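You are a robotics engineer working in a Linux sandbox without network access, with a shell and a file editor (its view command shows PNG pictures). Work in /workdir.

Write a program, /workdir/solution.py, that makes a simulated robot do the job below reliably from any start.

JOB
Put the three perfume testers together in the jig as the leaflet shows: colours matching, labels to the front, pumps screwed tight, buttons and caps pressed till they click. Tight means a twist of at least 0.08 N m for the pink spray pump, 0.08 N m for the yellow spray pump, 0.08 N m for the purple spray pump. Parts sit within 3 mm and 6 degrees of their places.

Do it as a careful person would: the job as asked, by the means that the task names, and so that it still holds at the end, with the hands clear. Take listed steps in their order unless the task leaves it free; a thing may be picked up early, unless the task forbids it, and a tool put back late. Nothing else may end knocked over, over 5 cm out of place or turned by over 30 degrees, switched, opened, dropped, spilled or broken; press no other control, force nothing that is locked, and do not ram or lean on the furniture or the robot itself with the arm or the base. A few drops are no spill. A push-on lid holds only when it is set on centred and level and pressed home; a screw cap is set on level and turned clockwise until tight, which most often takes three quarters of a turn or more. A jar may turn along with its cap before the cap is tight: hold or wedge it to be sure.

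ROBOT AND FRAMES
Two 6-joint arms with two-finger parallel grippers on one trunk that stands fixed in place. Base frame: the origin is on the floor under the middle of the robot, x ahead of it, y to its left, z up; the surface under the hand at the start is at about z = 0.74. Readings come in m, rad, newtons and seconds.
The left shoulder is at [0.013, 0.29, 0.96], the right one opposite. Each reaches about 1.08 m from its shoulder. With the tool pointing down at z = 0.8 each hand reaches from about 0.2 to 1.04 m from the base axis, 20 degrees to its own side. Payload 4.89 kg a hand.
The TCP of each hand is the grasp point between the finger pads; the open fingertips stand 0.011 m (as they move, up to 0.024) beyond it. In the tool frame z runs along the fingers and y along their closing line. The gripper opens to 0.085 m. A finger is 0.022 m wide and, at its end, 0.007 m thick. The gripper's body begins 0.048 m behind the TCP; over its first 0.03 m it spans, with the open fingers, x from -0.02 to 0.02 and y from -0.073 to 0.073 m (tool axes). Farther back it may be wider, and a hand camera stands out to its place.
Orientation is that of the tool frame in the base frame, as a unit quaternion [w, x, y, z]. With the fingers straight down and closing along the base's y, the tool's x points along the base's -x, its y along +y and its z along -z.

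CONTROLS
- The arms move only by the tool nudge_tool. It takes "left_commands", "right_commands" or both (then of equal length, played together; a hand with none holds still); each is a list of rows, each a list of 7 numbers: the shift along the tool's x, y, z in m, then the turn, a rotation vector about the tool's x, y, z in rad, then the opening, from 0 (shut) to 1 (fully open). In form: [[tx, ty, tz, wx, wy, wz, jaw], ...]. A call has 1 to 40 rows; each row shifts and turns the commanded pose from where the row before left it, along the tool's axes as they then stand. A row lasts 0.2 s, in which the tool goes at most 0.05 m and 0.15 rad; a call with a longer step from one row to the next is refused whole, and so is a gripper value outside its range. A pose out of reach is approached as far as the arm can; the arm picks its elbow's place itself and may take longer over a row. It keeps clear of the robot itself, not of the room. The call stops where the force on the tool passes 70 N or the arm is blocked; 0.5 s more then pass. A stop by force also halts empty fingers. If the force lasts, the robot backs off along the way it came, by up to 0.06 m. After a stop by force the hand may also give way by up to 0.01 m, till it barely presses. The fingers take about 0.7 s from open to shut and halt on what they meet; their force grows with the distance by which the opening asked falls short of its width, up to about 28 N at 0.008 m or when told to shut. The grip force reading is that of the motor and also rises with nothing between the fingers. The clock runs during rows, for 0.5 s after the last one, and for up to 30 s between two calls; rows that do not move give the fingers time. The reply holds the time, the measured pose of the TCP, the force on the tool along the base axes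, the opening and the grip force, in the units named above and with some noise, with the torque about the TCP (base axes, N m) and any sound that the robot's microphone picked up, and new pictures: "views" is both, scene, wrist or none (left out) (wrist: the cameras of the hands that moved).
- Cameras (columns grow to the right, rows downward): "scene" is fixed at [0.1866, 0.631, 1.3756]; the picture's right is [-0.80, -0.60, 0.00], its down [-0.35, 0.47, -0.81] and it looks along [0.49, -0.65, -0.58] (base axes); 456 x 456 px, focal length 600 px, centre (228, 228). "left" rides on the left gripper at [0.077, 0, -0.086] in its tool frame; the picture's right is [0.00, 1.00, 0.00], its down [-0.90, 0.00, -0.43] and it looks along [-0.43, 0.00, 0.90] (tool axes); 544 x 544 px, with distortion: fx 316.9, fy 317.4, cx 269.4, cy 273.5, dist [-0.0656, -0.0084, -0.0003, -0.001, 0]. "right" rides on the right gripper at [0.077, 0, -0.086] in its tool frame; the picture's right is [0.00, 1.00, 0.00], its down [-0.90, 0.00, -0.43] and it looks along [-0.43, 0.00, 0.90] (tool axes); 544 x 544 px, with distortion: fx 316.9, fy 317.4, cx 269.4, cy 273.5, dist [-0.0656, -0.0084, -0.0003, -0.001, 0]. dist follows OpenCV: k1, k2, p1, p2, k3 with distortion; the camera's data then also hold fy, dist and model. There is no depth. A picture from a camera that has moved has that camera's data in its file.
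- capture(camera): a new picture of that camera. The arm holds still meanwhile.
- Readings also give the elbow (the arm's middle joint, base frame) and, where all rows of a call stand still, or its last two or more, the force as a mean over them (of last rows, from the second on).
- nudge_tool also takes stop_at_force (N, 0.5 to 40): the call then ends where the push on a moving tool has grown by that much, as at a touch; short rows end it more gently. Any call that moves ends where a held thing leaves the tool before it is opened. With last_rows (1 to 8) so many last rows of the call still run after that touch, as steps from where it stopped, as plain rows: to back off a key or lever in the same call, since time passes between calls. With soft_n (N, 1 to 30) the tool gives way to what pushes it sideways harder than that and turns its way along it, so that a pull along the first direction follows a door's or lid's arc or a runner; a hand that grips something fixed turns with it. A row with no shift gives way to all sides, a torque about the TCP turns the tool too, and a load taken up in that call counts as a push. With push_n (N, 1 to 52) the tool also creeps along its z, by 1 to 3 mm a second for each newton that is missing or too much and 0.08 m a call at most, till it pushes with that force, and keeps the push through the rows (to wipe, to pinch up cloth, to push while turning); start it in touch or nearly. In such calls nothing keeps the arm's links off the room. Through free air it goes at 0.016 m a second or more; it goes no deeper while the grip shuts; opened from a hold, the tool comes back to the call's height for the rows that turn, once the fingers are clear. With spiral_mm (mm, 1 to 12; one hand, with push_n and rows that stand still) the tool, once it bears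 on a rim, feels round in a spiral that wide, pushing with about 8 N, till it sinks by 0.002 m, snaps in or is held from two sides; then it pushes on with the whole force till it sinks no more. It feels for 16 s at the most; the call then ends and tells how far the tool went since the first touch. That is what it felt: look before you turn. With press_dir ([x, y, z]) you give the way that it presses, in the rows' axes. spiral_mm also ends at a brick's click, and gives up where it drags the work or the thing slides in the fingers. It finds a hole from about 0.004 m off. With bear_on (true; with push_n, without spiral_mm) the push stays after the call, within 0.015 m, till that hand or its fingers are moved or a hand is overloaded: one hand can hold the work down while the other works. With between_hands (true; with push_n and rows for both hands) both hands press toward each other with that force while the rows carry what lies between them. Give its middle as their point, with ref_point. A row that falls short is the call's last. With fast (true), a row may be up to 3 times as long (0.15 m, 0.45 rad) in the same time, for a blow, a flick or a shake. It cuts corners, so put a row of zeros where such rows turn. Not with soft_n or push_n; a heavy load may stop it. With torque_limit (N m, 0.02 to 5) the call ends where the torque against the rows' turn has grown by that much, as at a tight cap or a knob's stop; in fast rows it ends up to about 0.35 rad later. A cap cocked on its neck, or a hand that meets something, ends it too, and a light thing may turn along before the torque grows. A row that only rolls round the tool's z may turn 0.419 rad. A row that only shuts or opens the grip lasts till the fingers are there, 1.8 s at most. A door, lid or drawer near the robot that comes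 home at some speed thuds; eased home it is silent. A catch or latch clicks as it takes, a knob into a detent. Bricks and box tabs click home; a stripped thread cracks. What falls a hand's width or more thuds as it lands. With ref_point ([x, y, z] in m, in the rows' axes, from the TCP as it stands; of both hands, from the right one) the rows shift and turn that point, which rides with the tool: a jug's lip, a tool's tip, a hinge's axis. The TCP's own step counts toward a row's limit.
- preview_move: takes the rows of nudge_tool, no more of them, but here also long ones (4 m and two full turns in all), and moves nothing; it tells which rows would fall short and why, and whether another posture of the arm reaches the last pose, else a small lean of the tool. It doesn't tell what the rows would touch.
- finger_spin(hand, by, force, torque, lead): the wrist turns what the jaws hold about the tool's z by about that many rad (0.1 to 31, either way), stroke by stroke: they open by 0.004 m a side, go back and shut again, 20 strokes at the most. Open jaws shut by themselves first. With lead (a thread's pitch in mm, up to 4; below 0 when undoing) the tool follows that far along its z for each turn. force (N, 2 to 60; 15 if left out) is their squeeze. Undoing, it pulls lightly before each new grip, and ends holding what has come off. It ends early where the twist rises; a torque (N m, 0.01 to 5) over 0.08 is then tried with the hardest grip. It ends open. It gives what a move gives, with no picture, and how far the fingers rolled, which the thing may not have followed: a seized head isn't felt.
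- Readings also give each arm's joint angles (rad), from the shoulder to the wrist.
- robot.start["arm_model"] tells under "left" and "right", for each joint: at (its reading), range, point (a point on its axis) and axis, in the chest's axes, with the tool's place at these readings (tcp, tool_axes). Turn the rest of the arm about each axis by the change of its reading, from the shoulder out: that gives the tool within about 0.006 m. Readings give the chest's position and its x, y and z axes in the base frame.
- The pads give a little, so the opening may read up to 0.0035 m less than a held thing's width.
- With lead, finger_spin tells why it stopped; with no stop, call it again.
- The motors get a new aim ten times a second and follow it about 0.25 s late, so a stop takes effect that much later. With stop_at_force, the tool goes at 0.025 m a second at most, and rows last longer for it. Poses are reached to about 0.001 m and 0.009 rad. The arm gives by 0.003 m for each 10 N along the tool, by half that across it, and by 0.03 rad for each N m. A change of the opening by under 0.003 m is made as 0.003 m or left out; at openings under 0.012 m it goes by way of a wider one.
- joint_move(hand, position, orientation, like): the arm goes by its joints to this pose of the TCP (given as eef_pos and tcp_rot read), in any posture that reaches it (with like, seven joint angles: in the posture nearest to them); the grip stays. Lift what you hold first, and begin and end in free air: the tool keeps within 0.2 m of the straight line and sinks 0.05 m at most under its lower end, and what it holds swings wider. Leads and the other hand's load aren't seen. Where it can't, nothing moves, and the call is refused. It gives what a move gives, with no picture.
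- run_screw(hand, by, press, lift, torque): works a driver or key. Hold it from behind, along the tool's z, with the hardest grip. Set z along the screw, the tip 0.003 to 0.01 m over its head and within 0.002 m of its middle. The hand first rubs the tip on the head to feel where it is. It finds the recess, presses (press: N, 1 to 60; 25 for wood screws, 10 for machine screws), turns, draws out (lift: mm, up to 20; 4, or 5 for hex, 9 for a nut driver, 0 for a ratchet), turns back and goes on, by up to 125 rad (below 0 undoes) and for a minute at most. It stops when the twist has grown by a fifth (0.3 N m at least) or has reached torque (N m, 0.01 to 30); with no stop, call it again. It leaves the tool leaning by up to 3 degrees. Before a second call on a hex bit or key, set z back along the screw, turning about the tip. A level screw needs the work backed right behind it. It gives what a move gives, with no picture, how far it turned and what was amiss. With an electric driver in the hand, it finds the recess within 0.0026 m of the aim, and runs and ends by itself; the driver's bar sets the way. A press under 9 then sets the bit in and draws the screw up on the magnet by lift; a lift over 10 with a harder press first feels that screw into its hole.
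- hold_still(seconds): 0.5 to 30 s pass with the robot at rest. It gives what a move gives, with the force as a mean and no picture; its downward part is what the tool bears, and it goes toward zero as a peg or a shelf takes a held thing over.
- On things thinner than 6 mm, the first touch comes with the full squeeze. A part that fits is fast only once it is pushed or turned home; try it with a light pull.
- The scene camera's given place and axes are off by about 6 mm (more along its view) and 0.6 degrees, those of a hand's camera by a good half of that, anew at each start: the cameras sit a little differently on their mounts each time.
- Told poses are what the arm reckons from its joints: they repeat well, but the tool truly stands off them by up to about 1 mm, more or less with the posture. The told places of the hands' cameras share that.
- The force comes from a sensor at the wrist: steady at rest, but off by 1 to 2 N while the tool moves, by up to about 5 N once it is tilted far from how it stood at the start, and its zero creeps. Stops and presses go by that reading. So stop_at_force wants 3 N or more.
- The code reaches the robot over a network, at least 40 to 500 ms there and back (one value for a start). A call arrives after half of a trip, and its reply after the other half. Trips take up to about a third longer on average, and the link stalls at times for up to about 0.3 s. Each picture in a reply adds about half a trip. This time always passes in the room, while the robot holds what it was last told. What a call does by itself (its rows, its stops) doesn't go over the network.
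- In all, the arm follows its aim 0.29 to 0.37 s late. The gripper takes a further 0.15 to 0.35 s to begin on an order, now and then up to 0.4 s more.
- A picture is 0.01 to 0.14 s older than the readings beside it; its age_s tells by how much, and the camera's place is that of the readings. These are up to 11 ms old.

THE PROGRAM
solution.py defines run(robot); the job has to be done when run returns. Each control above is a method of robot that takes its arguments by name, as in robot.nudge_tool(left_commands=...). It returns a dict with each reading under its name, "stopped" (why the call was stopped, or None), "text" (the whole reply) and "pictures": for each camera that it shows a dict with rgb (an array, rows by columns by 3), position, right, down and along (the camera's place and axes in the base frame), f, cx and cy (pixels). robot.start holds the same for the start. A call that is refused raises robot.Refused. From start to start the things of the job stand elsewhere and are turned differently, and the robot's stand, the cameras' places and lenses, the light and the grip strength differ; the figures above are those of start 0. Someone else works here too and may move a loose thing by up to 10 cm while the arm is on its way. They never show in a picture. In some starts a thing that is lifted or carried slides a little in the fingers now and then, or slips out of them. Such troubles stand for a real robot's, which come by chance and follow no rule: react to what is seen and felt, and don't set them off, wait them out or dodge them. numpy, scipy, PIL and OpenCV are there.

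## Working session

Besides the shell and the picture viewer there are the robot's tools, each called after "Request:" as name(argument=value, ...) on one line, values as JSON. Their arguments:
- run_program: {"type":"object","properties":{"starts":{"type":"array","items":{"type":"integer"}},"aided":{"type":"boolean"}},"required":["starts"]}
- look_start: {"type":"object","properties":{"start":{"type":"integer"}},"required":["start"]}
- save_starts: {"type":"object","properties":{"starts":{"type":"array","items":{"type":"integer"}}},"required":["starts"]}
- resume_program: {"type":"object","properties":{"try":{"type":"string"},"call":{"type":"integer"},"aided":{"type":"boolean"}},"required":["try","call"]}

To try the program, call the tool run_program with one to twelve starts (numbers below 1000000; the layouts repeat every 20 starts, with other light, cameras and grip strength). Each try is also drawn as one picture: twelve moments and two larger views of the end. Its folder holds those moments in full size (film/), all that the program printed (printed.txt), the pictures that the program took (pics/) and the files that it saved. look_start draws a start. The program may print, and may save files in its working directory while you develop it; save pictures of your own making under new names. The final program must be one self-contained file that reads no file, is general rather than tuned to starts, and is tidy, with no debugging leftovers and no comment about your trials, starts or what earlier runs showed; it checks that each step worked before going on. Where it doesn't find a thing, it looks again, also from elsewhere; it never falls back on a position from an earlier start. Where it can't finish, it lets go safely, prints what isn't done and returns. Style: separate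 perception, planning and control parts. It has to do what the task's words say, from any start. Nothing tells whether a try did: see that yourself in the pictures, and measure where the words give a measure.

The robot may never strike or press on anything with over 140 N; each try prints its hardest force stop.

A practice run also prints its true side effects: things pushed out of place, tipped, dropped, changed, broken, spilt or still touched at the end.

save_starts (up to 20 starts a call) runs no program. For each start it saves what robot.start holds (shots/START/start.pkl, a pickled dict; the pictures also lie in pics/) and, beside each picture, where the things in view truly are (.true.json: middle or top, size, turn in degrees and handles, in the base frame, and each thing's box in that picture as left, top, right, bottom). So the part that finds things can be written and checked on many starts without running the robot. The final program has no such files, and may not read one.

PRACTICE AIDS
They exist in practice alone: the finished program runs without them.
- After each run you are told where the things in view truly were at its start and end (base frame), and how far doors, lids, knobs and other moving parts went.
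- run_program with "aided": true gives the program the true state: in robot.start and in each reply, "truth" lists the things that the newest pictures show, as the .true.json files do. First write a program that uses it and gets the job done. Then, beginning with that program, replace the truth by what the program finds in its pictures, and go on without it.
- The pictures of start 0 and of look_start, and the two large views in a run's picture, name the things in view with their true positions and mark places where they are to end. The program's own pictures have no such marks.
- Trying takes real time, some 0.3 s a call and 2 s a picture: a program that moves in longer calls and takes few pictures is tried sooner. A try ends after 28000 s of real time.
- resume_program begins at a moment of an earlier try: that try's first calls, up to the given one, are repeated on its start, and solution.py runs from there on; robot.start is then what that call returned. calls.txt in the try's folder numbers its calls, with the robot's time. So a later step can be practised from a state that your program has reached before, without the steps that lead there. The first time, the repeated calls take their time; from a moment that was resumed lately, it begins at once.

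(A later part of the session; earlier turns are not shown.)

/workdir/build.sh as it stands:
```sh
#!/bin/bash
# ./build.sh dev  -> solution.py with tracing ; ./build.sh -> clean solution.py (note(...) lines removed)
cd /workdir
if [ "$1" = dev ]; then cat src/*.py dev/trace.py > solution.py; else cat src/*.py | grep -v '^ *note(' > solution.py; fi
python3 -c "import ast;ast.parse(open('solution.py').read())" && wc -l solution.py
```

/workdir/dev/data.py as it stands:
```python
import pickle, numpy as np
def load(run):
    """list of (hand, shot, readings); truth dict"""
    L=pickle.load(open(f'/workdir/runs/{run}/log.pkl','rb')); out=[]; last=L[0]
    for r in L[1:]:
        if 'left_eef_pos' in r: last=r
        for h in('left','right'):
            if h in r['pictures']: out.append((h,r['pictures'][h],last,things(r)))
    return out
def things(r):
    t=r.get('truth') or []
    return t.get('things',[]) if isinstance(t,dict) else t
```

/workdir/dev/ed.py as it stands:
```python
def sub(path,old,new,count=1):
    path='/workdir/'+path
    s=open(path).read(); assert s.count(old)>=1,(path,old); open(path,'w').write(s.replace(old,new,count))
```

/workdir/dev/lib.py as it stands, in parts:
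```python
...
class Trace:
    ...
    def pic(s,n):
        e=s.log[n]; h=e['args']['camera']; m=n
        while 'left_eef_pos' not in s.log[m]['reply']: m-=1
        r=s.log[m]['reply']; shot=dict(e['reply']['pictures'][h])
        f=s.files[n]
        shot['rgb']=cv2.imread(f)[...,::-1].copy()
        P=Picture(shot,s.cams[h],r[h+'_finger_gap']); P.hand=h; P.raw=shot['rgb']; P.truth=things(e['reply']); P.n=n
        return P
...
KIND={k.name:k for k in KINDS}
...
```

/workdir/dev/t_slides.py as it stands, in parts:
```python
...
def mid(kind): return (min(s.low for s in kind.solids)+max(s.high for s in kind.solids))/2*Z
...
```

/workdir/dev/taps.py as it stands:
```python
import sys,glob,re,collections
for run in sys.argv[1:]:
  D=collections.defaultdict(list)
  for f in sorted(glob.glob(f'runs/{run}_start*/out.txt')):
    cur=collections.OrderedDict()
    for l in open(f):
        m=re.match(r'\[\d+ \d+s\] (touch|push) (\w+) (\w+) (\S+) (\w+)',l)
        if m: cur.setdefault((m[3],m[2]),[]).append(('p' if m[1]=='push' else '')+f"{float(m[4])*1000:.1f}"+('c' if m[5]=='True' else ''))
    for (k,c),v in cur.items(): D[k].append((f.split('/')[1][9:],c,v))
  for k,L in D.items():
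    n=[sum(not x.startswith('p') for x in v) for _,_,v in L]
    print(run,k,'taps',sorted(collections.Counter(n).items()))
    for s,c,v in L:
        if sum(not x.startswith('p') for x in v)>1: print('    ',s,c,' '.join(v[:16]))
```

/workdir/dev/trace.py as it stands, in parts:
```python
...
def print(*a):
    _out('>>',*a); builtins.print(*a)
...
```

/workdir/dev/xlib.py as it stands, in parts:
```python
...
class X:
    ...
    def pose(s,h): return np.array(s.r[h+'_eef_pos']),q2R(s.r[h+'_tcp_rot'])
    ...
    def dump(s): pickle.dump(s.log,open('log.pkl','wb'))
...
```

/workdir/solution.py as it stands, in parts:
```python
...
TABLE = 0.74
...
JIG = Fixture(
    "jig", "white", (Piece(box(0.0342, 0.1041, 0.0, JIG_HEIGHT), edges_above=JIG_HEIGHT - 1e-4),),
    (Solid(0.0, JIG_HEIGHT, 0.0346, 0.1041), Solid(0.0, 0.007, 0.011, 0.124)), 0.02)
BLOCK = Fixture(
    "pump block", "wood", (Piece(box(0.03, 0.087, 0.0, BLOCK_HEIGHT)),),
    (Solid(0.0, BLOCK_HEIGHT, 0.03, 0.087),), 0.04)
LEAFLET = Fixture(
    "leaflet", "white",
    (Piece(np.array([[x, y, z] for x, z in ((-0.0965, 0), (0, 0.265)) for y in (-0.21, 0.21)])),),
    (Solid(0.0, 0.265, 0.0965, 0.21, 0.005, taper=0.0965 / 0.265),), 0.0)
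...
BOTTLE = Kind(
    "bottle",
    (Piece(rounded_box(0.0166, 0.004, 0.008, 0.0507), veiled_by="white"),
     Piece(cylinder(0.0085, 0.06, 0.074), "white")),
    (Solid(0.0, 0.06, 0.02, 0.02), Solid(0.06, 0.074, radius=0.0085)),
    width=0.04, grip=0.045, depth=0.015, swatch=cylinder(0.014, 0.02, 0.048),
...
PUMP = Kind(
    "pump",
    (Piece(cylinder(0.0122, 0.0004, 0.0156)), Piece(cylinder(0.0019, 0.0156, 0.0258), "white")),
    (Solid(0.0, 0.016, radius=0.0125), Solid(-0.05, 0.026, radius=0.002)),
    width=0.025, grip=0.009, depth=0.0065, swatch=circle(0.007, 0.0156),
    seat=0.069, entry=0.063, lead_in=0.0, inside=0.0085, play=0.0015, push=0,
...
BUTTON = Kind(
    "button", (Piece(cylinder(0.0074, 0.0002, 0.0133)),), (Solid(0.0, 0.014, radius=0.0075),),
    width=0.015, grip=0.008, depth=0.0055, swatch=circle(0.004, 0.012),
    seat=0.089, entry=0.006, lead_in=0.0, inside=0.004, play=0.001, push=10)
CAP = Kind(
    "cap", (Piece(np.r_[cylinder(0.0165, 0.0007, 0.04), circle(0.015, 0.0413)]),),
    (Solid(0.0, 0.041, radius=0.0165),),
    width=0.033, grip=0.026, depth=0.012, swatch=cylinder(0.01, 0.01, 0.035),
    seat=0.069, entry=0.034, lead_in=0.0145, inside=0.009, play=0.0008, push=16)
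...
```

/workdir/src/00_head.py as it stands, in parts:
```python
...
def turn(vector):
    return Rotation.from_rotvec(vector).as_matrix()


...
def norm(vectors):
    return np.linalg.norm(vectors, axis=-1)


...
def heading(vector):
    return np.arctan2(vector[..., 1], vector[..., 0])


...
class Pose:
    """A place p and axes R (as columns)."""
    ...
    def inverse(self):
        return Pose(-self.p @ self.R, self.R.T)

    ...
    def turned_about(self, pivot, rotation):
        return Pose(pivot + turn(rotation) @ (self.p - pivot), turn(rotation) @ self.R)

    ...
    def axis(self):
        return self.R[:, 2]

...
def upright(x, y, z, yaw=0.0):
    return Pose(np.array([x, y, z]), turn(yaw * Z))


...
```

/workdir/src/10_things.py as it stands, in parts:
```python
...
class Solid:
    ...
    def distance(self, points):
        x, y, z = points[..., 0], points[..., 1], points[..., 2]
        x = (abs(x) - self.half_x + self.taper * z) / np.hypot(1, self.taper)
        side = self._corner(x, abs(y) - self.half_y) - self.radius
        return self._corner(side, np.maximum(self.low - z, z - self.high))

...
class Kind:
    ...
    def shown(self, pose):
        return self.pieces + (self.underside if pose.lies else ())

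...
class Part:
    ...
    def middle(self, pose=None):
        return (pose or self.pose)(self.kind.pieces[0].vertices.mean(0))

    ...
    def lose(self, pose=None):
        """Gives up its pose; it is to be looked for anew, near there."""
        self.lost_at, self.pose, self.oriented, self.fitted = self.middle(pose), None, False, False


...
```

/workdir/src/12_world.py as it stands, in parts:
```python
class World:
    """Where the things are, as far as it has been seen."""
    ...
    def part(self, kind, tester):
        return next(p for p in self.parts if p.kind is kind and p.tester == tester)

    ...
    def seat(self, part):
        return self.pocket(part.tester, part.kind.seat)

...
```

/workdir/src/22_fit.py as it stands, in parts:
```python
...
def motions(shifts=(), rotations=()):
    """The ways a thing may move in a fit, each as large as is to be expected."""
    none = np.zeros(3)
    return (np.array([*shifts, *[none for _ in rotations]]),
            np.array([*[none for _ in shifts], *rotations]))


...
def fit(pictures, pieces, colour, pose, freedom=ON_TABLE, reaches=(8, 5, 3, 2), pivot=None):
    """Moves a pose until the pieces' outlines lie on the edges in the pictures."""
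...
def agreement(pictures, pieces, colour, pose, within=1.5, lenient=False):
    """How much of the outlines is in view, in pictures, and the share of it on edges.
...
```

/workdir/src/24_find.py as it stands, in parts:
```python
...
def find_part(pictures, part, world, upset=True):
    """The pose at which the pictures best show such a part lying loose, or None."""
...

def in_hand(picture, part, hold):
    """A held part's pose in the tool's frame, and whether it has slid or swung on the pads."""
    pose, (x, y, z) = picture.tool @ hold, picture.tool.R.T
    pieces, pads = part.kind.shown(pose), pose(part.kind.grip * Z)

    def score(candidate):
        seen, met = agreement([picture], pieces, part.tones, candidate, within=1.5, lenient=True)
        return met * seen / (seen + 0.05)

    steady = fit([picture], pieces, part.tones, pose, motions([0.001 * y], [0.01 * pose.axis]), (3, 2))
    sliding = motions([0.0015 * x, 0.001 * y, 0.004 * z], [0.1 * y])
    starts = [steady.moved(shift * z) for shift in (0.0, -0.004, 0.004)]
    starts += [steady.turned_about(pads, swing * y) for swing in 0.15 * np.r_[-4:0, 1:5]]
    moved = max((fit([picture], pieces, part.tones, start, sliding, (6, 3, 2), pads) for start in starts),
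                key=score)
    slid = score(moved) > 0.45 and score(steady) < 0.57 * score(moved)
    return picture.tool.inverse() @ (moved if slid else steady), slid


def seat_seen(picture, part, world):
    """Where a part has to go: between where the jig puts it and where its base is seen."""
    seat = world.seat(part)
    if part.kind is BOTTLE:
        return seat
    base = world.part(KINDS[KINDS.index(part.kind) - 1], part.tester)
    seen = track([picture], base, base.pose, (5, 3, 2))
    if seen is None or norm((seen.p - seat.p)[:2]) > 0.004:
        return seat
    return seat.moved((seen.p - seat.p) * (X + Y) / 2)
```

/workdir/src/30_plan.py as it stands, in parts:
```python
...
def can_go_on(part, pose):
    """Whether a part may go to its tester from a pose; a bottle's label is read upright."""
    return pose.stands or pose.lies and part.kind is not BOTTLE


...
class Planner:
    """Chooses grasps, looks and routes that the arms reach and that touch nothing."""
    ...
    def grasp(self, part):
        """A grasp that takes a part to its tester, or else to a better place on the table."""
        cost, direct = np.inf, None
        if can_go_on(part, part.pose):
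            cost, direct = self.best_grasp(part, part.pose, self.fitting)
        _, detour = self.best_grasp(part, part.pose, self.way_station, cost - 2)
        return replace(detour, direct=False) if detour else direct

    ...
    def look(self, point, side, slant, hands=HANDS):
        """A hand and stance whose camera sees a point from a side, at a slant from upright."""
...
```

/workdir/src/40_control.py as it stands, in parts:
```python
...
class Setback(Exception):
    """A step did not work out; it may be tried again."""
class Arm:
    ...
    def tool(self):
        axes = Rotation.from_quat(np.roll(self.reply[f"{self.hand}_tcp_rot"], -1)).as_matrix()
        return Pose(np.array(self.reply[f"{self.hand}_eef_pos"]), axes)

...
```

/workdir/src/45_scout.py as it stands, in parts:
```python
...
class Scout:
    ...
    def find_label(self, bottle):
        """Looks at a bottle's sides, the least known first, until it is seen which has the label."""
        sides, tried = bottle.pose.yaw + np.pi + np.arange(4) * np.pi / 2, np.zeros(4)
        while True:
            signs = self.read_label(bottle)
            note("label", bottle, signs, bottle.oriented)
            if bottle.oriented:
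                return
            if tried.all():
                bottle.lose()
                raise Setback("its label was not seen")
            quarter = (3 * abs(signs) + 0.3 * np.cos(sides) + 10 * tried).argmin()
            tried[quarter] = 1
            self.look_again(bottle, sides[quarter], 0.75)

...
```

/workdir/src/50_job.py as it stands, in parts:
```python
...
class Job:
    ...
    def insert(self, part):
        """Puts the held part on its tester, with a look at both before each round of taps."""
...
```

```bash
cd /workdir && grep -E 'label yellow|yellow bottle|bottle of the yellow' runs/014_start25/out.txt | head -8; cat > /tmp/e4.py <<'EOF'
import sys; sys.path.insert(0,'dev')
from ed import sub
f='src/24_find.py'
s=open(f).read()
a=s.index('def in_hand('); b=s.index('def seat_seen(')
s=s[:a]+'''def in_hand(picture, part, hold):
    """A held part's pose in the tool's frame, and whether it has slid or swung on the pads.

    One view hardly tells a slide from a swing, so the simpler account has the benefit of the doubt.
    """
    pose, (x, y, z) = picture.tool @ hold, picture.tool.R.T
    pieces, pads = part.kind.shown(pose), pose(part.kind.grip * Z)

    def best_fit(starts, freedom, reaches=(6, 3, 2)):
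        poses = [fit([picture], pieces, part.tones, start, freedom, reaches, pads) for start in starts]
        seen, met = np.transpose([agreement([picture], pieces, part.tones, p, lenient=True) for p in poses])
        scores = met * seen / (seen + 0.05)
        return scores.max(), poses[scores.argmax()]

    score, steady = best_fit([pose], motions([0.001 * y], [0.01 * pose.axis]), (3, 2))
    sunk = best_fit([steady.moved(-share * part.kind.height * Z) for share in np.arange(-0.1, 0.35, 0.1)],
                    motions([0.0005 * x, 0.001 * y, 0.004 * Z], [0.015 * y]))
    swung = best_fit([steady.moved(shift * z) for shift in (0.0, -0.004, 0.004)]
                     + [steady.turned_about(pads, swing * y) for swing in 0.15 * np.r_[-4:0, 1:5]],
                     motions([0.0015 * x, 0.001 * y, 0.004 * z], [0.1 * y]))
    moved_score, moved = sunk if sunk[0] > 0.8 * swung[0] else swung
    slid = moved_score > 0.42 and score < 0.57 * moved_score
    return picture.tool.inverse() @ (moved if slid else steady), slid


'''+s[b:]
open(f,'w').write(s)
sub('src/45_scout.py','''        """Looks at a bottle's sides, the least known first, until it is seen which has the label."""''',
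'''        """Looks at a bottle's sides, the least known first, for as long as its label is in doubt."""''')
sub('src/45_scout.py','''            if bottle.oriented:
                return
            if tried.all():
                bottle.lose()
                raise Setback("its label was not seen")
''','''            if bottle.oriented or tried.all():
                return
''')
sub('src/30_plan.py','''        if can_go_on(part, part.pose):
''','''        if can_go_on(part, part.pose) and (part.oriented or part.kind is not BOTTLE):
''')
EOF
python3 /tmp/e4.py; cat > /tmp/v5.py <<'EOF'
exec(open('dev/lib.py').read())
from t_slides import true_of, mid
cases=pickle.load(open('/tmp/holds.pkl','rb')); TT={}
for run,n,k,col,p,R,t,real in cases:
    if run not in TT: TT={run:Trace(run)}
    P=TT[run].pic(n); part=Part(KIND[k],col); h,slid=in_hand(P,part,Pose(p,R)); q=P.tool@h
    e=norm(q(mid(part.kind))-t['centre'])*1000; tl=np.degrees(np.arccos(np.clip(q.axis[2],-1,1)))-t['tilt']
    if e>3.5 or abs(tl)>2.6: print(run,n,k,col,real,slid,t['tilt'],f'{e:.1f} {tl:.0f}')
EOF
time python3 /tmp/v5.py; python3 -u dev/t_refind.py r '017_*'
```

```text
[70 99s]    bottle of the yellow tester [0.939 0.35  0.74 ] err [-0.5 -0.9  0. ] tilt 0/0 dyaw -90
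[896 1133s] >> Not done: bottle of the pink tester, bottle of the yellow tester, bottle of the purple tester, pump of the pink tester, pump of the yellow tester, pump of the purple tester, button of the pink tester, button of the yellow tester, button of the purple tester, cap of the pink tester, cap of the yellow tester, cap of the purple tester
012_start15 256 button yellow True True 91 1.5 -91
012_start15 384 button yellow True True 89 2.6 -46
012_start15 576 button yellow True True 90 2.4 -44
014_start24 321 cap pink True False 4 0.2 -4
015_start32 463 button yellow False True 180 4.4 -16
015_start32 627 button purple True False 3 1.9 -3
015_start32 730 cap yellow True False 3 1.7 -3
015_start34 123 bottle pink True True 1 5.0 2
015_start34 628 cap purple True False 5 2.1 -5
016_start36 204 pump pink True False 77 4.7 13
017_start50 156 bottle purple True False 0 4.1 0
017_start50 505 cap yellow True True 4 1.7 -3
{('survey', 'ok'): 144, ('label', 'none'): 12, ('label', 'ok'): 24, ('re', 'ok'): 31} 40
real	1m32.727s
user	1m32.002s
sys	0m0.558s
```

```bash
cd /workdir && cat > dev/t_rand.py <<'EOF'
exec(open('dev/lib.py').read())
import collections,time
CACHE='/tmp/layouts.pkl'
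if not os.path.exists(CACHE):
    L={}
    for run in sorted(os.path.basename(os.path.dirname(f)) for f in glob.glob('/workdir/runs/01[4567]_*/trace.pkl')):
        k=int(run.split('start')[1])%20
        if k in L: continue
        T=Trace(run); W=T.world(); sv=[T.pic(n) for n in T.shots[:8]]
        for p in W.parts: p.pose=find_part(sv,p,W,False)
        L[k]=({f.name:(q.p,q.R) for f,q in W.fixtures.items()},[(p.pose.p,p.pose.R) for p in W.parts],W.table)
    pickle.dump(L,open(CACHE,'wb'))
L=pickle.load(open(CACHE,'rb'))
def world(k):
    W=World(); W.fixtures={f:Pose(*L[k][0][f.name]) for f in (JIG,BLOCK,LEAFLET)}; W.table=L[k][2]
    for p,q in zip(W.parts,L[k][1]): p.pose=Pose(*q)
    return W
rel=collections.defaultdict(list); room=collections.defaultdict(list)
for k in L:
    W=world(k)
    for p in W.parts:
        m=p.middle(); rel[p.kind].append((m-W.fixtures[JIG].p)[:2]); room[p.kind].append(W.distance(np.r_[m[:2],TABLE+.007],(p,)))
for kd in (BOTTLE,BUTTON,CAP): print(kd.name,np.min(rel[kd],0),np.max(rel[kd],0),np.sort(room[kd])[:5])
rng=np.random.default_rng(int(sys.argv[1])); C=collections.Counter(); t0=time.time()
for it in range(int(sys.argv[2])):
    W=world(rng.integers(20)); 
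    for p in W.parts:
        if p.kind is not PUMP: p.pose=None
    for p in W.parts:
        if p.kind is PUMP: continue
        lo,hi=np.min(rel[p.kind],0)-.02,np.max(rel[p.kind],0)+.02
        while True:
            xy=W.fixtures[JIG].p[:2]+rng.uniform(lo,hi)
            if W.distance(np.r_[xy,TABLE+.007],(p,))>min(room[p.kind])*(0.95 if p.kind is not BUTTON else 1.1) and all(norm(xy-q.middle()[:2])>.05 for q in W.parts if q.pose): break
        yaw=rng.uniform(-np.pi,np.pi)
        if p.kind is CAP and rng.random()<.6:
            R=turn(yaw*Z)@turn(np.pi/2*Y); p.pose=Pose(np.r_[xy,TABLE+.0165]-.02*R[:,2],R)
        else: p.pose=upright(*xy,TABLE,yaw)
    Pl=Planner(W)
    for p in W.parts:
        p.oriented=True
        if p.kind is BOTTLE:
            n=sum(Pl.look(p.middle(),p.pose.yaw+q*np.pi/2,.75) is not None for q in range(4)); C['sides',n]+=1
        if p.kind is CAP and p.pose.lies:
            n=sum(Pl.look(p.middle(),heading(p.pose.axis)+q*np.pi,.8) is not None for q in range(2)); C['ends',n]+=1
        g=Pl.grasp(p); r='none' if g is None else 'direct' if g.direct else 'detour'; C[p.kind.name,r]+=1
        if g is None: print(it,p,p.pose.p.round(3),'lies' if p.pose.lies else '',round(p.pose.yaw,2),'jig',W.fixtures[JIG].p[:2].round(2),'room',W.distance(np.r_[p.middle()[:2],TABLE+.007],(p,)).round(3))
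        p.pose=W.seat(p); p.fitted=True
print(sorted(C.items()),round(time.time()-t0))
EOF
timeout 560 python3 -u dev/t_rand.py 1 150
```

```text
bottle [-0.1828 -0.1029] [0.2715 0.4785] [0.0448 0.0469 0.048  0.0484 0.0497]
button [-0.1441 -0.3251] [ 0.0966 -0.0774] [0.0249 0.0279 0.0279 0.0287 0.0305]
cap [-0.1417  0.0513] [0.1347 0.4326] [0.0353 0.0412 0.0421 0.0436 0.044 ]
[(('bottle', 'direct'), 450), (('button', 'direct'), 450), (('cap', 'detour'), 55), (('cap', 'direct'), 395), (('ends', 1), 9), (('ends', 2), 266), (('pump', 'direct'), 450), (('sides', 3), 42), (('sides', 4), 408)] 403
```

```bash
cd /workdir && ./build.sh dev
```

```text
1834 solution.py
```

Request:
run_program(starts=[52,53,54,55,56,57,58,59,63,65,66,70], aided=true)

```text
start 52: the program ran to its end; ended at 984 s after 493 calls; force stops 0; side effects: none; picture: runs/018_start52/film.png
truly, at the start (base frame, m): rose tester bottle middle [0.675, 0.472, 0.777], turned 159.0 degrees; mimosa tester bottle middle [0.709, 0.13, 0.777], turned -166.0 degrees; violet tester bottle middle [0.676, 0.226, 0.777], turned 96.0 degrees; pink spray pump middle [0.7, -0.23, 0.79], turned -110.0 degrees; spray button middle [0.479, -0.105, 0.747], turned -87.0 degrees; pink tester cap middle [0.555, 0.299, 0.756], turned -3.0 degrees; yellow spray pump middle [0.68, -0.285, 0.79], turned -110.0 degrees; spray button middle [0.537, -0.152, 0.747], turned -78.0 degrees; yellow tester cap middle [0.642, 0.355, 0.756], turned 87.0 degrees; purple spray pump middle [0.719, -0.175, 0.79], turned -110.0 degrees; spray button middle [0.57, -0.309, 0.747], turned -97.0 degrees; purple tester cap middle [0.526, 0.138, 0.756], turned 98.0 degrees; pump block middle [0.7, -0.23, 0.771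], turned -110.0 degrees
truly, at the end (base frame, m): rose tester bottle middle [0.6, 0.07, 0.785], turned -90.0 degrees; mimosa tester bottle middle [0.6, 0.0, 0.785], turned -90.0 degrees; violet tester bottle middle [0.6, -0.07, 0.785], turned -90.0 degrees; pink tester cap middle [0.6, 0.07, 0.83], turned 176.0 degrees; yellow tester cap middle [0.6, 0.0, 0.83], turned -179.0 degrees; purple tester cap middle [0.6, -0.07, 0.83], turned -169.0 degrees; pump block middle [0.7, -0.23, 0.771], turned -110.0 degrees
cap of the pink tester: there is no free way for the right arm
All three testers are together.

start 53: the program ran to its end; ended at 718 s after 418 calls; force stops 0; side effects: none; picture: runs/018_start53/film.png
truly, at the start (base frame, m): rose tester bottle middle [0.716, 0.242, 0.777], turned 77.0 degrees; mimosa tester bottle middle [0.781, 0.076, 0.777], turned 101.0 degrees; violet tester bottle middle [0.817, 0.18, 0.777], turned 122.0 degrees; pink spray pump middle [0.773, -0.19, 0.79], turned -105.0 degrees; spray button middle [0.555, -0.057, 0.747], turned -105.0 degrees; pink tester cap middle [0.545, 0.357, 0.756], turned 2.0 degrees; yellow spray pump middle [0.758, -0.246, 0.79], turned -105.0 degrees; spray button middle [0.563, -0.091, 0.747], turned -79.0 degrees; yellow tester cap middle [0.73, 0.345, 0.76], turned -90.0 degrees; purple spray pump middle [0.788, -0.134, 0.79], turned -105.0 degrees; spray button middle [0.634, -0.15, 0.747], turned -58.0 degrees; purple tester cap middle [0.521, 0.147, 0.756], turned -42.0 degrees; pump block middle [0.773, -0.19, 0.771], turned -105.0 degrees; leaflet middle [0.969, 0.116, 0.873], turned -89.0 degrees
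truly, at the end (base frame, m): rose tester bottle middle [0.65, 0.17, 0.785], turned -89.0 degrees; mimosa tester bottle middle [0.65, 0.1, 0.785], turned -89.0 degrees; violet tester bottle middle [0.65, 0.03, 0.785], turned -90.0 degrees; pink tester cap middle [0.65, 0.17, 0.83], turned 175.0 degrees; yellow tester cap middle [0.65, 0.1, 0.83], turned -105.0 degrees; purple tester cap middle [0.65, 0.03, 0.83], turned -180.0 degrees
All three testers are together.

start 54: the program ran to its end; ended at 827 s after 415 calls; force stops 0; side effects: none; picture: runs/018_start54/film.png
truly, at the start (base frame, m): rose tester bottle middle [0.481, 0.163, 0.777], turned 32.0 degrees; mimosa tester bottle middle [0.619, 0.5, 0.777], turned 66.0 degrees; violet tester bottle middle [0.848, 0.392, 0.777], turned 145.0 degrees; pink spray pump middle [0.699, -0.152, 0.79], turned -90.0 degrees; spray button middle [0.516, -0.164, 0.747], turned 91.0 degrees; pink tester cap middle [0.658, 0.216, 0.756], turned -88.0 degrees; yellow spray pump middle [0.699, -0.21, 0.79], turned -90.0 degrees; spray button middle [0.503, -0.123, 0.747], turned -59.0 degrees; yellow tester cap middle [0.555, 0.407, 0.756], turned 74.0 degrees; purple spray pump middle [0.699, -0.094, 0.79], turned -90.0 degrees; spray button middle [0.503, -0.225, 0.747], turned -101.0 degrees; purple tester cap middle [0.53, 0.272, 0.76], turned -123.0 degrees; pump block middle [0.699, -0.152, 0.771], turned -90.0 degrees
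truly, at the end (base frame, m): rose tester bottle middle [0.6, 0.12, 0.785], turned -89.0 degrees; mimosa tester bottle middle [0.6, 0.05, 0.785], turned -90.0 degrees; violet tester bottle middle [0.6, -0.02, 0.785], turned -90.0 degrees; pink tester cap middle [0.6, 0.12, 0.83], turned 164.0 degrees; yellow tester cap middle [0.6, 0.05, 0.83], turned -178.0 degrees; purple tester cap middle [0.6, -0.02, 0.83], turned -152.0 degrees
All three testers are together.

start 55: the program ran to its end; ended at 857 s after 430 calls; force stops 0; side effects: none; picture: runs/018_start55/film.png
truly, at the start (base frame, m): rose tester bottle middle [0.679, 0.246, 0.777], turned -118.0 degrees; mimosa tester bottle middle [0.498, 0.139, 0.777], turned 56.0 degrees; violet tester bottle middle [0.472, 0.397, 0.777], turned -32.0 degrees; pink spray pump middle [0.703, -0.042, 0.79], turned -97.0 degrees; spray button middle [0.527, -0.146, 0.747], turned -52.0 degrees; pink tester cap middle [0.474, 0.273, 0.76], turned -71.0 degrees; yellow spray pump middle [0.695, -0.099, 0.79], turned -97.0 degrees; spray button middle [0.577, -0.141, 0.747], turned -78.0 degrees; yellow tester cap middle [0.587, 0.506, 0.756], turned 26.0 degrees; purple spray pump middle [0.711, 0.016, 0.79], turned -97.0 degrees; spray button middle [0.595, -0.096, 0.747], turned 42.0 degrees; purple tester cap middle [0.685, 0.324, 0.76], turned -86.0 degrees; pump block middle [0.703, -0.042, 0.771], turned -97.0 degrees; leaflet middle [0.905, -0.003, 0.873], turned -92.0 degrees
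truly, at the end (base frame, m): rose tester bottle middle [0.6, 0.17, 0.785], turned -90.0 degrees; mimosa tester bottle middle [0.6, 0.1, 0.785], turned -90.0 degrees; violet tester bottle middle [0.6, 0.03, 0.785], turned -90.0 degrees; pink tester cap middle [0.6, 0.17, 0.83], turned -88.0 degrees; yellow tester cap middle [0.6, 0.1, 0.829], turned 169.0 degrees; purple tester cap middle [0.6, 0.03, 0.83], turned -118.0 degrees
All three testers are together.

start 56: the program ran to its end; ended at 921 s after 477 calls; force stops 0; side effects: none; picture: runs/018_start56/film.png
truly, at the start (base frame, m): rose tester bottle middle [0.827, 0.306, 0.777], turned 65.0 degrees; mimosa tester bottle middle [0.792, 0.129, 0.777], turned -95.0 degrees; violet tester bottle middle [0.708, 0.384, 0.777], turned -159.0 degrees; pink spray pump middle [0.747, -0.167, 0.79], turned -85.0 degrees; spray button middle [0.698, -0.035, 0.747], turned -8.0 degrees; pink tester cap middle [0.619, 0.353, 0.76], turned -88.0 degrees; yellow spray pump middle [0.752, -0.225, 0.79], turned -85.0 degrees; spray button middle [0.747, -0.017, 0.747], turned -84.0 degrees; yellow tester cap middle [0.516, 0.474, 0.756], turned 9.0 degrees; purple spray pump middle [0.742, -0.11, 0.79], turned -85.0 degrees; spray button middle [0.621, -0.222, 0.747], turned -68.0 degrees; purple tester cap middle [0.727, 0.293, 0.756], turned -34.0 degrees; pump block middle [0.747, -0.167, 0.771], turned -85.0 degrees
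truly, at the end (base frame, m): rose tester bottle middle [0.65, 0.17, 0.785], turned -90.0 degrees; mimosa tester bottle middle [0.65, 0.1, 0.785], turned -89.0 degrees; violet tester bottle middle [0.65, 0.03, 0.785], turned -90.0 degrees; pink tester cap middle [0.65, 0.17, 0.83], turned -103.0 degrees; yellow tester cap middle [0.65, 0.1, 0.83], turned -168.0 degrees; purple tester cap middle [0.65, 0.03, 0.83], turned -179.0 degrees
bottle of the purple tester: it is not where it was
button of the purple tester: it is not where it was
All three testers are together.

start 57: the program ran to its end; ended at 768 s after 419 calls; force stops 0; side effects: none; picture: runs/018_start57/film.png
truly, at the start (base frame, m): rose tester bottle middle [0.487, 0.212, 0.777], turned 148.0 degrees; mimosa tester bottle middle [0.742, 0.371, 0.777], turned -62.0 degrees; violet tester bottle middle [0.729, 0.115, 0.777], turned -104.0 degrees; pink spray pump middle [0.7, -0.134, 0.79], turned -120.0 degrees; spray button middle [0.455, -0.089, 0.747], turned -110.0 degrees; pink tester cap middle [0.662, 0.267, 0.76], turned -60.0 degrees; yellow spray pump middle [0.671, -0.184, 0.79], turned -120.0 degrees; spray button middle [0.568, -0.127, 0.747], turned 101.0 degrees; yellow tester cap middle [0.665, 0.381, 0.756], turned 64.0 degrees; purple spray pump middle [0.729, -0.083, 0.79], turned -120.0 degrees; spray button middle [0.502, -0.221, 0.747], turned -116.0 degrees; purple tester cap middle [0.604, 0.286, 0.76], turned -99.0 degrees; pump block middle [0.7, -0.134, 0.771], turned -120.0 degrees; leaflet middle [0.929, 0.075, 0.873], turned -84.0 degrees
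truly, at the end (base frame, m): rose tester bottle middle [0.6, 0.12, 0.785], turned -89.0 degrees; mimosa tester bottle middle [0.6, 0.05, 0.785], turned -90.0 degrees; violet tester bottle middle [0.6, -0.02, 0.785], turned -90.0 degrees; pink tester cap middle [0.6, 0.12, 0.83], turned -45.0 degrees; yellow tester cap middle [0.6, 0.05, 0.829], turned -179.0 degrees; purple tester cap middle [0.6, -0.02, 0.83], turned -130.0 degrees
cap of the pink tester: it is not where it was
All three testers are together.

start 58: the program ran to its end; ended at 743 s after 411 calls; force stops 0; side effects: none; picture: runs/018_start58/film.png
truly, at the start (base frame, m): rose tester bottle middle [0.667, 0.364, 0.777], turned 100.0 degrees; mimosa tester bottle middle [0.702, 0.059, 0.777], turned 176.0 degrees; violet tester bottle middle [0.713, 0.178, 0.777], turned 30.0 degrees; pink spray pump middle [0.681, -0.298, 0.79], turned -83.0 degrees; spray button middle [0.677, -0.145, 0.747], turned -55.0 degrees; pink tester cap middle [0.503, 0.142, 0.76], turned -72.0 degrees; yellow spray pump middle [0.688, -0.356, 0.79], turned -83.0 degrees; spray button middle [0.576, -0.263, 0.747], turned -69.0 degrees; yellow tester cap middle [0.458, 0.222, 0.76], turned -115.0 degrees; purple spray pump middle [0.674, -0.241, 0.79], turned -83.0 degrees; spray button middle [0.496, -0.299, 0.747], turned -96.0 degrees; purple tester cap middle [0.468, 0.082, 0.76], turned -97.0 degrees; pump block middle [0.681, -0.298, 0.771], turned -83.0 degrees; leaflet middle [0.89, -0.004, 0.873], turned -90.0 degrees
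truly, at the end (base frame, m): rose tester bottle middle [0.6, 0.07, 0.785], turned -89.0 degrees; mimosa tester bottle middle [0.6, 0.0, 0.785], turned -89.0 degrees; violet tester bottle middle [0.6, -0.07, 0.785], turned -90.0 degrees; pink tester cap middle [0.6, 0.07, 0.83], turned -88.0 degrees; yellow tester cap middle [0.6, 0.0, 0.83], turned -130.0 degrees; purple tester cap middle [0.6, -0.07, 0.83], turned -97.0 degrees; pump block middle [0.681, -0.298, 0.771], turned -83.0 degrees
bottle of the yellow tester: it is not where it was
All three testers are together.

start 59: the program ran to its end; ended at 824 s after 468 calls; force stops 0; side effects: none; picture: runs/018_start59/film.png
truly, at the start (base frame, m): rose tester bottle middle [0.417, 0.319, 0.777], turned 111.0 degrees; mimosa tester bottle middle [0.691, -0.103, 0.777], turned 173.0 degrees; violet tester bottle middle [0.78, 0.362, 0.777], turned -72.0 degrees; pink spray pump middle [0.71, -0.259, 0.79], turned -78.0 degrees; spray button middle [0.524, -0.094, 0.747], turned 84.0 degrees; pink tester cap middle [0.673, 0.292, 0.76], turned -119.0 degrees; yellow spray pump middle [0.722, -0.316, 0.79], turned -78.0 degrees; spray button middle [0.56, -0.145, 0.747], turned -109.0 degrees; yellow tester cap middle [0.487, 0.333, 0.756], turned -47.0 degrees; purple spray pump middle [0.698, -0.202, 0.79], turned -78.0 degrees; spray button middle [0.496, -0.249, 0.747], turned -45.0 degrees; purple tester cap middle [0.484, 0.19, 0.76], turned -95.0 degrees; leaflet middle [0.883, 0.088, 0.873], turned -102.0 degrees; pump block middle [0.71, -0.259, 0.771], turned -78.0 degrees
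truly, at the end (base frame, m): rose tester bottle middle [0.6, 0.071, 0.785], turned -90.0 degrees; mimosa tester bottle middle [0.6, 0.0, 0.785], turned -90.0 degrees; violet tester bottle middle [0.6, -0.07, 0.785], turned -90.0 degrees; pink tester cap middle [0.6, 0.071, 0.83], turned 179.0 degrees; yellow tester cap middle [0.6, 0.0, 0.83], turned 168.0 degrees; purple tester cap middle [0.6, -0.07, 0.83], turned -109.0 degrees; pump block middle [0.71, -0.259, 0.771], turned -78.0 degrees
bottle of the yellow tester: stopped in row 6 (right hand): the held thing left the tool; the commanded pose is now the measured one
  it slipped from the fingers
cap of the pink tester: it is not where it was
All three testers are together.

start 63: the program ran to its end; ended at 908 s after 524 calls; force stops 0; side effects: none; picture: runs/018_start63/film.png
truly, at the start (base frame, m): rose tester bottle middle [0.74, 0.356, 0.777], turned 66.0 degrees; mimosa tester bottle middle [0.728, 0.019, 0.777], turned -133.0 degrees; violet tester bottle middle [0.523, 0.274, 0.777], turned 37.0 degrees; pink spray pump middle [0.678, -0.162, 0.79], turned -101.0 degrees; spray button middle [0.645, -0.027, 0.747], turned -75.0 degrees; pink tester cap middle [0.554, 0.365, 0.756], turned 170.0 degrees; yellow spray pump middle [0.668, -0.219, 0.79], turned -101.0 degrees; spray button middle [0.531, -0.07, 0.747], turned -113.0 degrees; yellow tester cap middle [0.545, 0.453, 0.756], turned -66.0 degrees; purple spray pump middle [0.689, -0.105, 0.79], turned -101.0 degrees; spray button middle [0.499, -0.189, 0.747], turned -91.0 degrees; purple tester cap middle [0.728, 0.256, 0.756], turned 174.0 degrees; pump block middle [0.678, -0.162, 0.771], turned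 -101.0 degrees
truly, at the end (base frame, m): rose tester bottle middle [0.6, 0.17, 0.785], turned -90.0 degrees; mimosa tester bottle middle [0.6, 0.1, 0.785], turned -89.0 degrees; violet tester bottle middle [0.6, 0.03, 0.785], turned -89.0 degrees; pink tester cap middle [0.6, 0.17, 0.83], turned 166.0 degrees; yellow tester cap middle [0.6, 0.1, 0.83], turned -179.0 degrees; purple tester cap middle [0.6, 0.03, 0.83], turned 169.0 degrees
bottle of the yellow tester: stopped in row 6 (right hand): the held thing left the tool; the commanded pose is now the measured one
  it slipped from the fingers
All three testers are together.

start 65: the program ran to its end; ended at 707 s after 438 calls; force stops 0; side effects: none; picture: runs/018_start65/film.png
truly, at the start (base frame, m): rose tester bottle middle [0.825, 0.074, 0.777], turned -7.0 degrees; mimosa tester bottle middle [0.939, 0.351, 0.777], turned 25.0 degrees; violet tester bottle middle [0.579, 0.204, 0.777], turned 1.0 degrees; pink spray pump middle [0.798, -0.1, 0.79], turned -84.0 degrees; spray button middle [0.636, -0.027, 0.747], turned -93.0 degrees; pink tester cap middle [0.765, 0.239, 0.76], turned -58.0 degrees; yellow spray pump middle [0.804, -0.158, 0.79], turned -84.0 degrees; spray button middle [0.67, -0.198, 0.747], turned -103.0 degrees; yellow tester cap middle [0.584, 0.282, 0.756], turned -141.0 degrees; purple spray pump middle [0.793, -0.042, 0.79], turned -84.0 degrees; spray button middle [0.592, -0.192, 0.747], turned -104.0 degrees; purple tester cap middle [0.685, 0.272, 0.756], turned -160.0 degrees; pump block middle [0.798, -0.1, 0.771], turned -84.0 degrees
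truly, at the end (base frame, m): rose tester bottle middle [0.7, 0.12, 0.785], turned -90.0 degrees; mimosa tester bottle middle [0.7, 0.05, 0.785], turned -89.0 degrees; violet tester bottle middle [0.7, -0.02, 0.785], turned -91.0 degrees; pink tester cap middle [0.7, 0.12, 0.829], turned -74.0 degrees; yellow tester cap middle [0.7, 0.05, 0.83], turned -179.0 degrees; purple tester cap middle [0.7, -0.02, 0.83], turned -180.0 degrees
All three testers are together.

start 66: the program ran to its end; ended at 819 s after 420 calls; force stops 0; side effects: none; picture: runs/018_start66/film.png
truly, at the start (base frame, m): rose tester bottle middle [0.852, 0.204, 0.777], turned -162.0 degrees; mimosa tester bottle middle [0.727, 0.154, 0.777], turned -104.0 degrees; violet tester bottle middle [0.727, -0.104, 0.777], turned -35.0 degrees; pink spray pump middle [0.673, -0.334, 0.79], turned -108.0 degrees; spray button middle [0.541, -0.223, 0.747], turned -125.0 degrees; pink tester cap middle [0.478, 0.082, 0.76], turned -105.0 degrees; yellow spray pump middle [0.656, -0.389, 0.79], turned -108.0 degrees; spray button middle [0.507, -0.375, 0.747], turned -89.0 degrees; yellow tester cap middle [0.496, 0.325, 0.756], turned 93.0 degrees; purple spray pump middle [0.691, -0.279, 0.79], turned -108.0 degrees; spray button middle [0.567, -0.346, 0.747], turned -15.0 degrees; purple tester cap middle [0.605, 0.062, 0.756], turned -16.0 degrees; pump block middle [0.673, -0.334, 0.771], turned -108.0 degrees
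truly, at the end (base frame, m): rose tester bottle middle [0.6, -0.03, 0.785], turned -90.0 degrees; mimosa tester bottle middle [0.6, -0.1, 0.785], turned -90.0 degrees; violet tester bottle middle [0.6, -0.17, 0.785], turned -90.0 degrees; pink tester cap middle [0.6, -0.03, 0.83], turned -105.0 degrees; yellow tester cap middle [0.6, -0.1, 0.83], turned -172.0 degrees; purple tester cap middle [0.6, -0.17, 0.83], turned -160.0 degrees; pump block middle [0.673, -0.334, 0.771], turned -108.0 degrees
All three testers are together.

start 70: the program ran to its end; ended at 872 s after 420 calls; force stops 0; side effects: none; picture: runs/018_start70/film.png
truly, at the start (base frame, m): rose tester bottle middle [0.84, 0.311, 0.777], turned 98.0 degrees; mimosa tester bottle middle [0.586, 0.199, 0.777], turned 121.0 degrees; violet tester bottle middle [0.979, 0.308, 0.777], turned -80.0 degrees; pink spray pump middle [0.858, -0.295, 0.79], turned -99.0 degrees; spray button middle [0.7, -0.196, 0.747], turned -87.0 degrees; pink tester cap middle [0.781, 0.242, 0.756], turned -54.0 degrees; yellow spray pump middle [0.85, -0.353, 0.79], turned -99.0 degrees; spray button middle [0.786, -0.28, 0.747], turned -78.0 degrees; yellow tester cap middle [0.883, 0.245, 0.756], turned -99.0 degrees; purple spray pump middle [0.867, -0.238, 0.79], turned -99.0 degrees; spray button middle [0.693, -0.308, 0.747], turned 142.0 degrees; purple tester cap middle [0.674, 0.073, 0.756], turned -148.0 degrees; pump block middle [0.858, -0.295, 0.771], turned -99.0 degrees
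truly, at the end (base frame, m): rose tester bottle middle [0.75, 0.02, 0.785], turned -89.0 degrees; mimosa tester bottle middle [0.75, -0.05, 0.785], turned -89.0 degrees; violet tester bottle middle [0.75, -0.12, 0.785], turned -90.0 degrees; pink tester cap middle [0.75, 0.02, 0.83], turned 164.0 degrees; yellow tester cap middle [0.75, -0.05, 0.83], turned 180.0 degrees; purple tester cap middle [0.75, -0.12, 0.83], turned -180.0 degrees
All three testers are together.
```

```bash
cd /workdir; python3 dev/taps.py 017 018 | cut -c1-170; grep -h ' spin ' runs/01[78]_*/out.txt | awk '{print int($6), $7}' | sort -n | uniq -c; grep -B6 -A8 'no free way' runs/018_start52/out.txt | cut -c1-170; grep -h -E 'True$' runs/018_*/out.txt | grep held | cut -c1-140; grep -h '   !' runs/01[78]_*/out.txt | sed 's/\[[0-9]* [0-9]*s\]//; s/[0-9.-]\+/#/g' | cut -c1-150 | sort | uniq -c | sort -rn | head -20
```

```text
017 bottle taps [(1, 32), (2, 2)]
     47 purple 13.7 p13.4 13.6 p-0.1
     49 pink 16.4 3.5
017 pump taps [(1, 33)]
017 button taps [(1, 32), (3, 1)]
     50 yellow 1.4 p1.4 p1.2 0.2 p0.2 p-0.2 -0.0c
017 cap taps [(1, 24), (2, 2), (3, 3), (6, 3), (7, 1)]
     40 yellow 14.9 16.3 15.0 16.3 16.4 14.9 1.4 p0.4c
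     43 purple 14.9 15.3 14.9 15.0 15.5 1.3 p0.2c
     44 pink 15.1 15.7 1.8 p0.6c
     44 yellow 15.9 16.4 1.5 p0.1c
     46 pink 11.7 p10.4 10.2 p9.7 8.6 p7.3 p-1.8 7.4 p6.3 p2.2 3.2 p2.1 p-0.6 0.6 p-1.1c
     46 yellow 15.8 17.7 1.7 p-0.2c
     47 pink 14.8 14.5 p-0.5c
     47 yellow 14.8 14.4 p0.1c
     49 pink 14.8 14.9 15.8 14.8 14.8 1.0 p-0.2c
018 bottle taps [(1, 36)]
018 pump taps [(1, 36)]
018 button taps [(1, 35), (6, 1)]
     70 purple 5.2 5.4 5.7 5.5 6.1 0.1c
018 cap taps [(1, 25), (2, 4), (3, 1), (4, 1), (6, 3), (10, 1), (18, 1)]
     52 pink 15.2 15.5 15.4 15.3 15.4 15.0 15.9 15.0 15.1 1.6 p0.3c
     52 purple 15.0 16.1 1.6 p0.3c
     53 purple 15.1 1.7 p0.2c
     54 pink 14.6 1.1 p-0.2c
     54 yellow 14.7 14.5 15.7 14.9 14.8 1.1 p0.0c
     54 purple 14.7 15.6 15.1 14.5 p0.3c
     56 yellow 14.9 15.5 14.8 15.0 15.7 1.6 p0.3c
     57 yellow 14.6 14.9 17.9 14.8 14.8 14.4 p-0.0c
     63 pink 14.5 13.8 p0.0c
     65 pink 15.1 14.1 p0.1c
     66 yellow 17.6 19.0 17.2 17.4 18.7 17.6 18.4 16.7 18.8 17.2 17.4 17.5 17.4 19.0 16.5 17.3
     69 12 True
[291 628s] held purple button [[-0.2  0.3 26.1] 0.3 err [-1.1 -0.3  0.2] tilt 0/0] False
[291 628s] sight purple button [-0.0001  0.0003  0.    ]
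[295 634s] touch purple button 0.0002 True
[298 638s] done purple button err [-0.4 -0.2  0. ] tilt 0/0
[306 653s] relief pink cap [np.float64(0.6909265995025635), np.float64(0.09088580131530766)]
[306 653s] grasp pink cap right [0.538  0.299  0.7665 3.0755 0.97  ] 0.053 True
[308 662s] >> cap of the pink tester: there is no free way for the right arm
[308 662s] grasp pink cap left [ 0.5507  0.2982  0.7674 -0.0661  0.    ] 0.053 False
[313 669s] hover pink cap err [ 1.1 -0.9  0.5] tilt 90/90 dyaw 179
[315 671s] hover pink cap err [ 0.9 -0.8  0.5] tilt 90/90 dyaw 179
[319 677s] last pink cap err [ 1.  -0.7  0.5] tilt 90/90 dyaw 180
[321 679s] shut pink cap [[-25.7  -0.1  11. ] 89.9 err [ 0.7 -0.8 -0.5] tilt 90/90 dyaw 91]
[323 682s] held pink cap [[-25.7  -0.1  11. ] 89.9 err [ 1.7 -0.8  0.1] tilt 90/90 dyaw 90] False
[326 690s] held pink cap [[-25.7  -0.1  11. ] 89.9 err [-0.5 -0.3  0.4] tilt 90/90 dyaw 102] False
[340 718s] refound pink cap err [ 0.1 -0.8 -0.5] tilt 90/90 dyaw 90
[246 567s] held pink button [[-0.3  0.4 27.3] 0.1 err [-0.8 -0.4  0.3] tilt 0/0] True
[145 235s] held purple bottle [[-1.3  0.4 55.2] 0.2 err [-0.1  0.1 -0.9] tilt 0/0 dyaw 0] True
[228 387s] held yellow pump [[ 0.1 -0.3 24.1] 0.4 err [ 0.5  0.  -0.2] tilt 0/0] True
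[369 683s] held pink cap [[ 1.1  0.2 37.3] -0.6 err [ 2.2  0.4 -1.4] tilt 1/0] True
[174 251s] held yellow bottle [[14.6 -0.2 66.3] -44.1 err [0.3 0.  1.2] tilt 89/90 dyaw 61] True
[409 802s] held purple cap [[14.1  0.2 31.2] -44.1 err [0.8 1.1 0.4] tilt 1/3] True
[126 221s] held yellow bottle [[-1.2  0.3 57.7] 0.3 err [-0.2  0.9 -0.1] tilt 1/0 dyaw 0] True
[317 691s] held purple button [[-0.1 -0.5 27.5] -0.2 err [-0.3 -0.8  0.4] tilt 0/1] True
     69     ! finger_spin ['stopped: the twist at the wrist rose to the torque asked for']
      3     ! nudge_tool stopped in row # (right hand): the held thing left the tool; the commanded pose is now the measured one
      2     ! nudge_tool ['heard: thud']
      1     ! nudge_tool stopped in row # (right hand): the force on the tool passed its limit at # N (the readings are from after the stop); the commanded po
      1     ! nudge_tool stopped in row # (left hand): the held thing left the tool; the commanded pose is now the measured one
```

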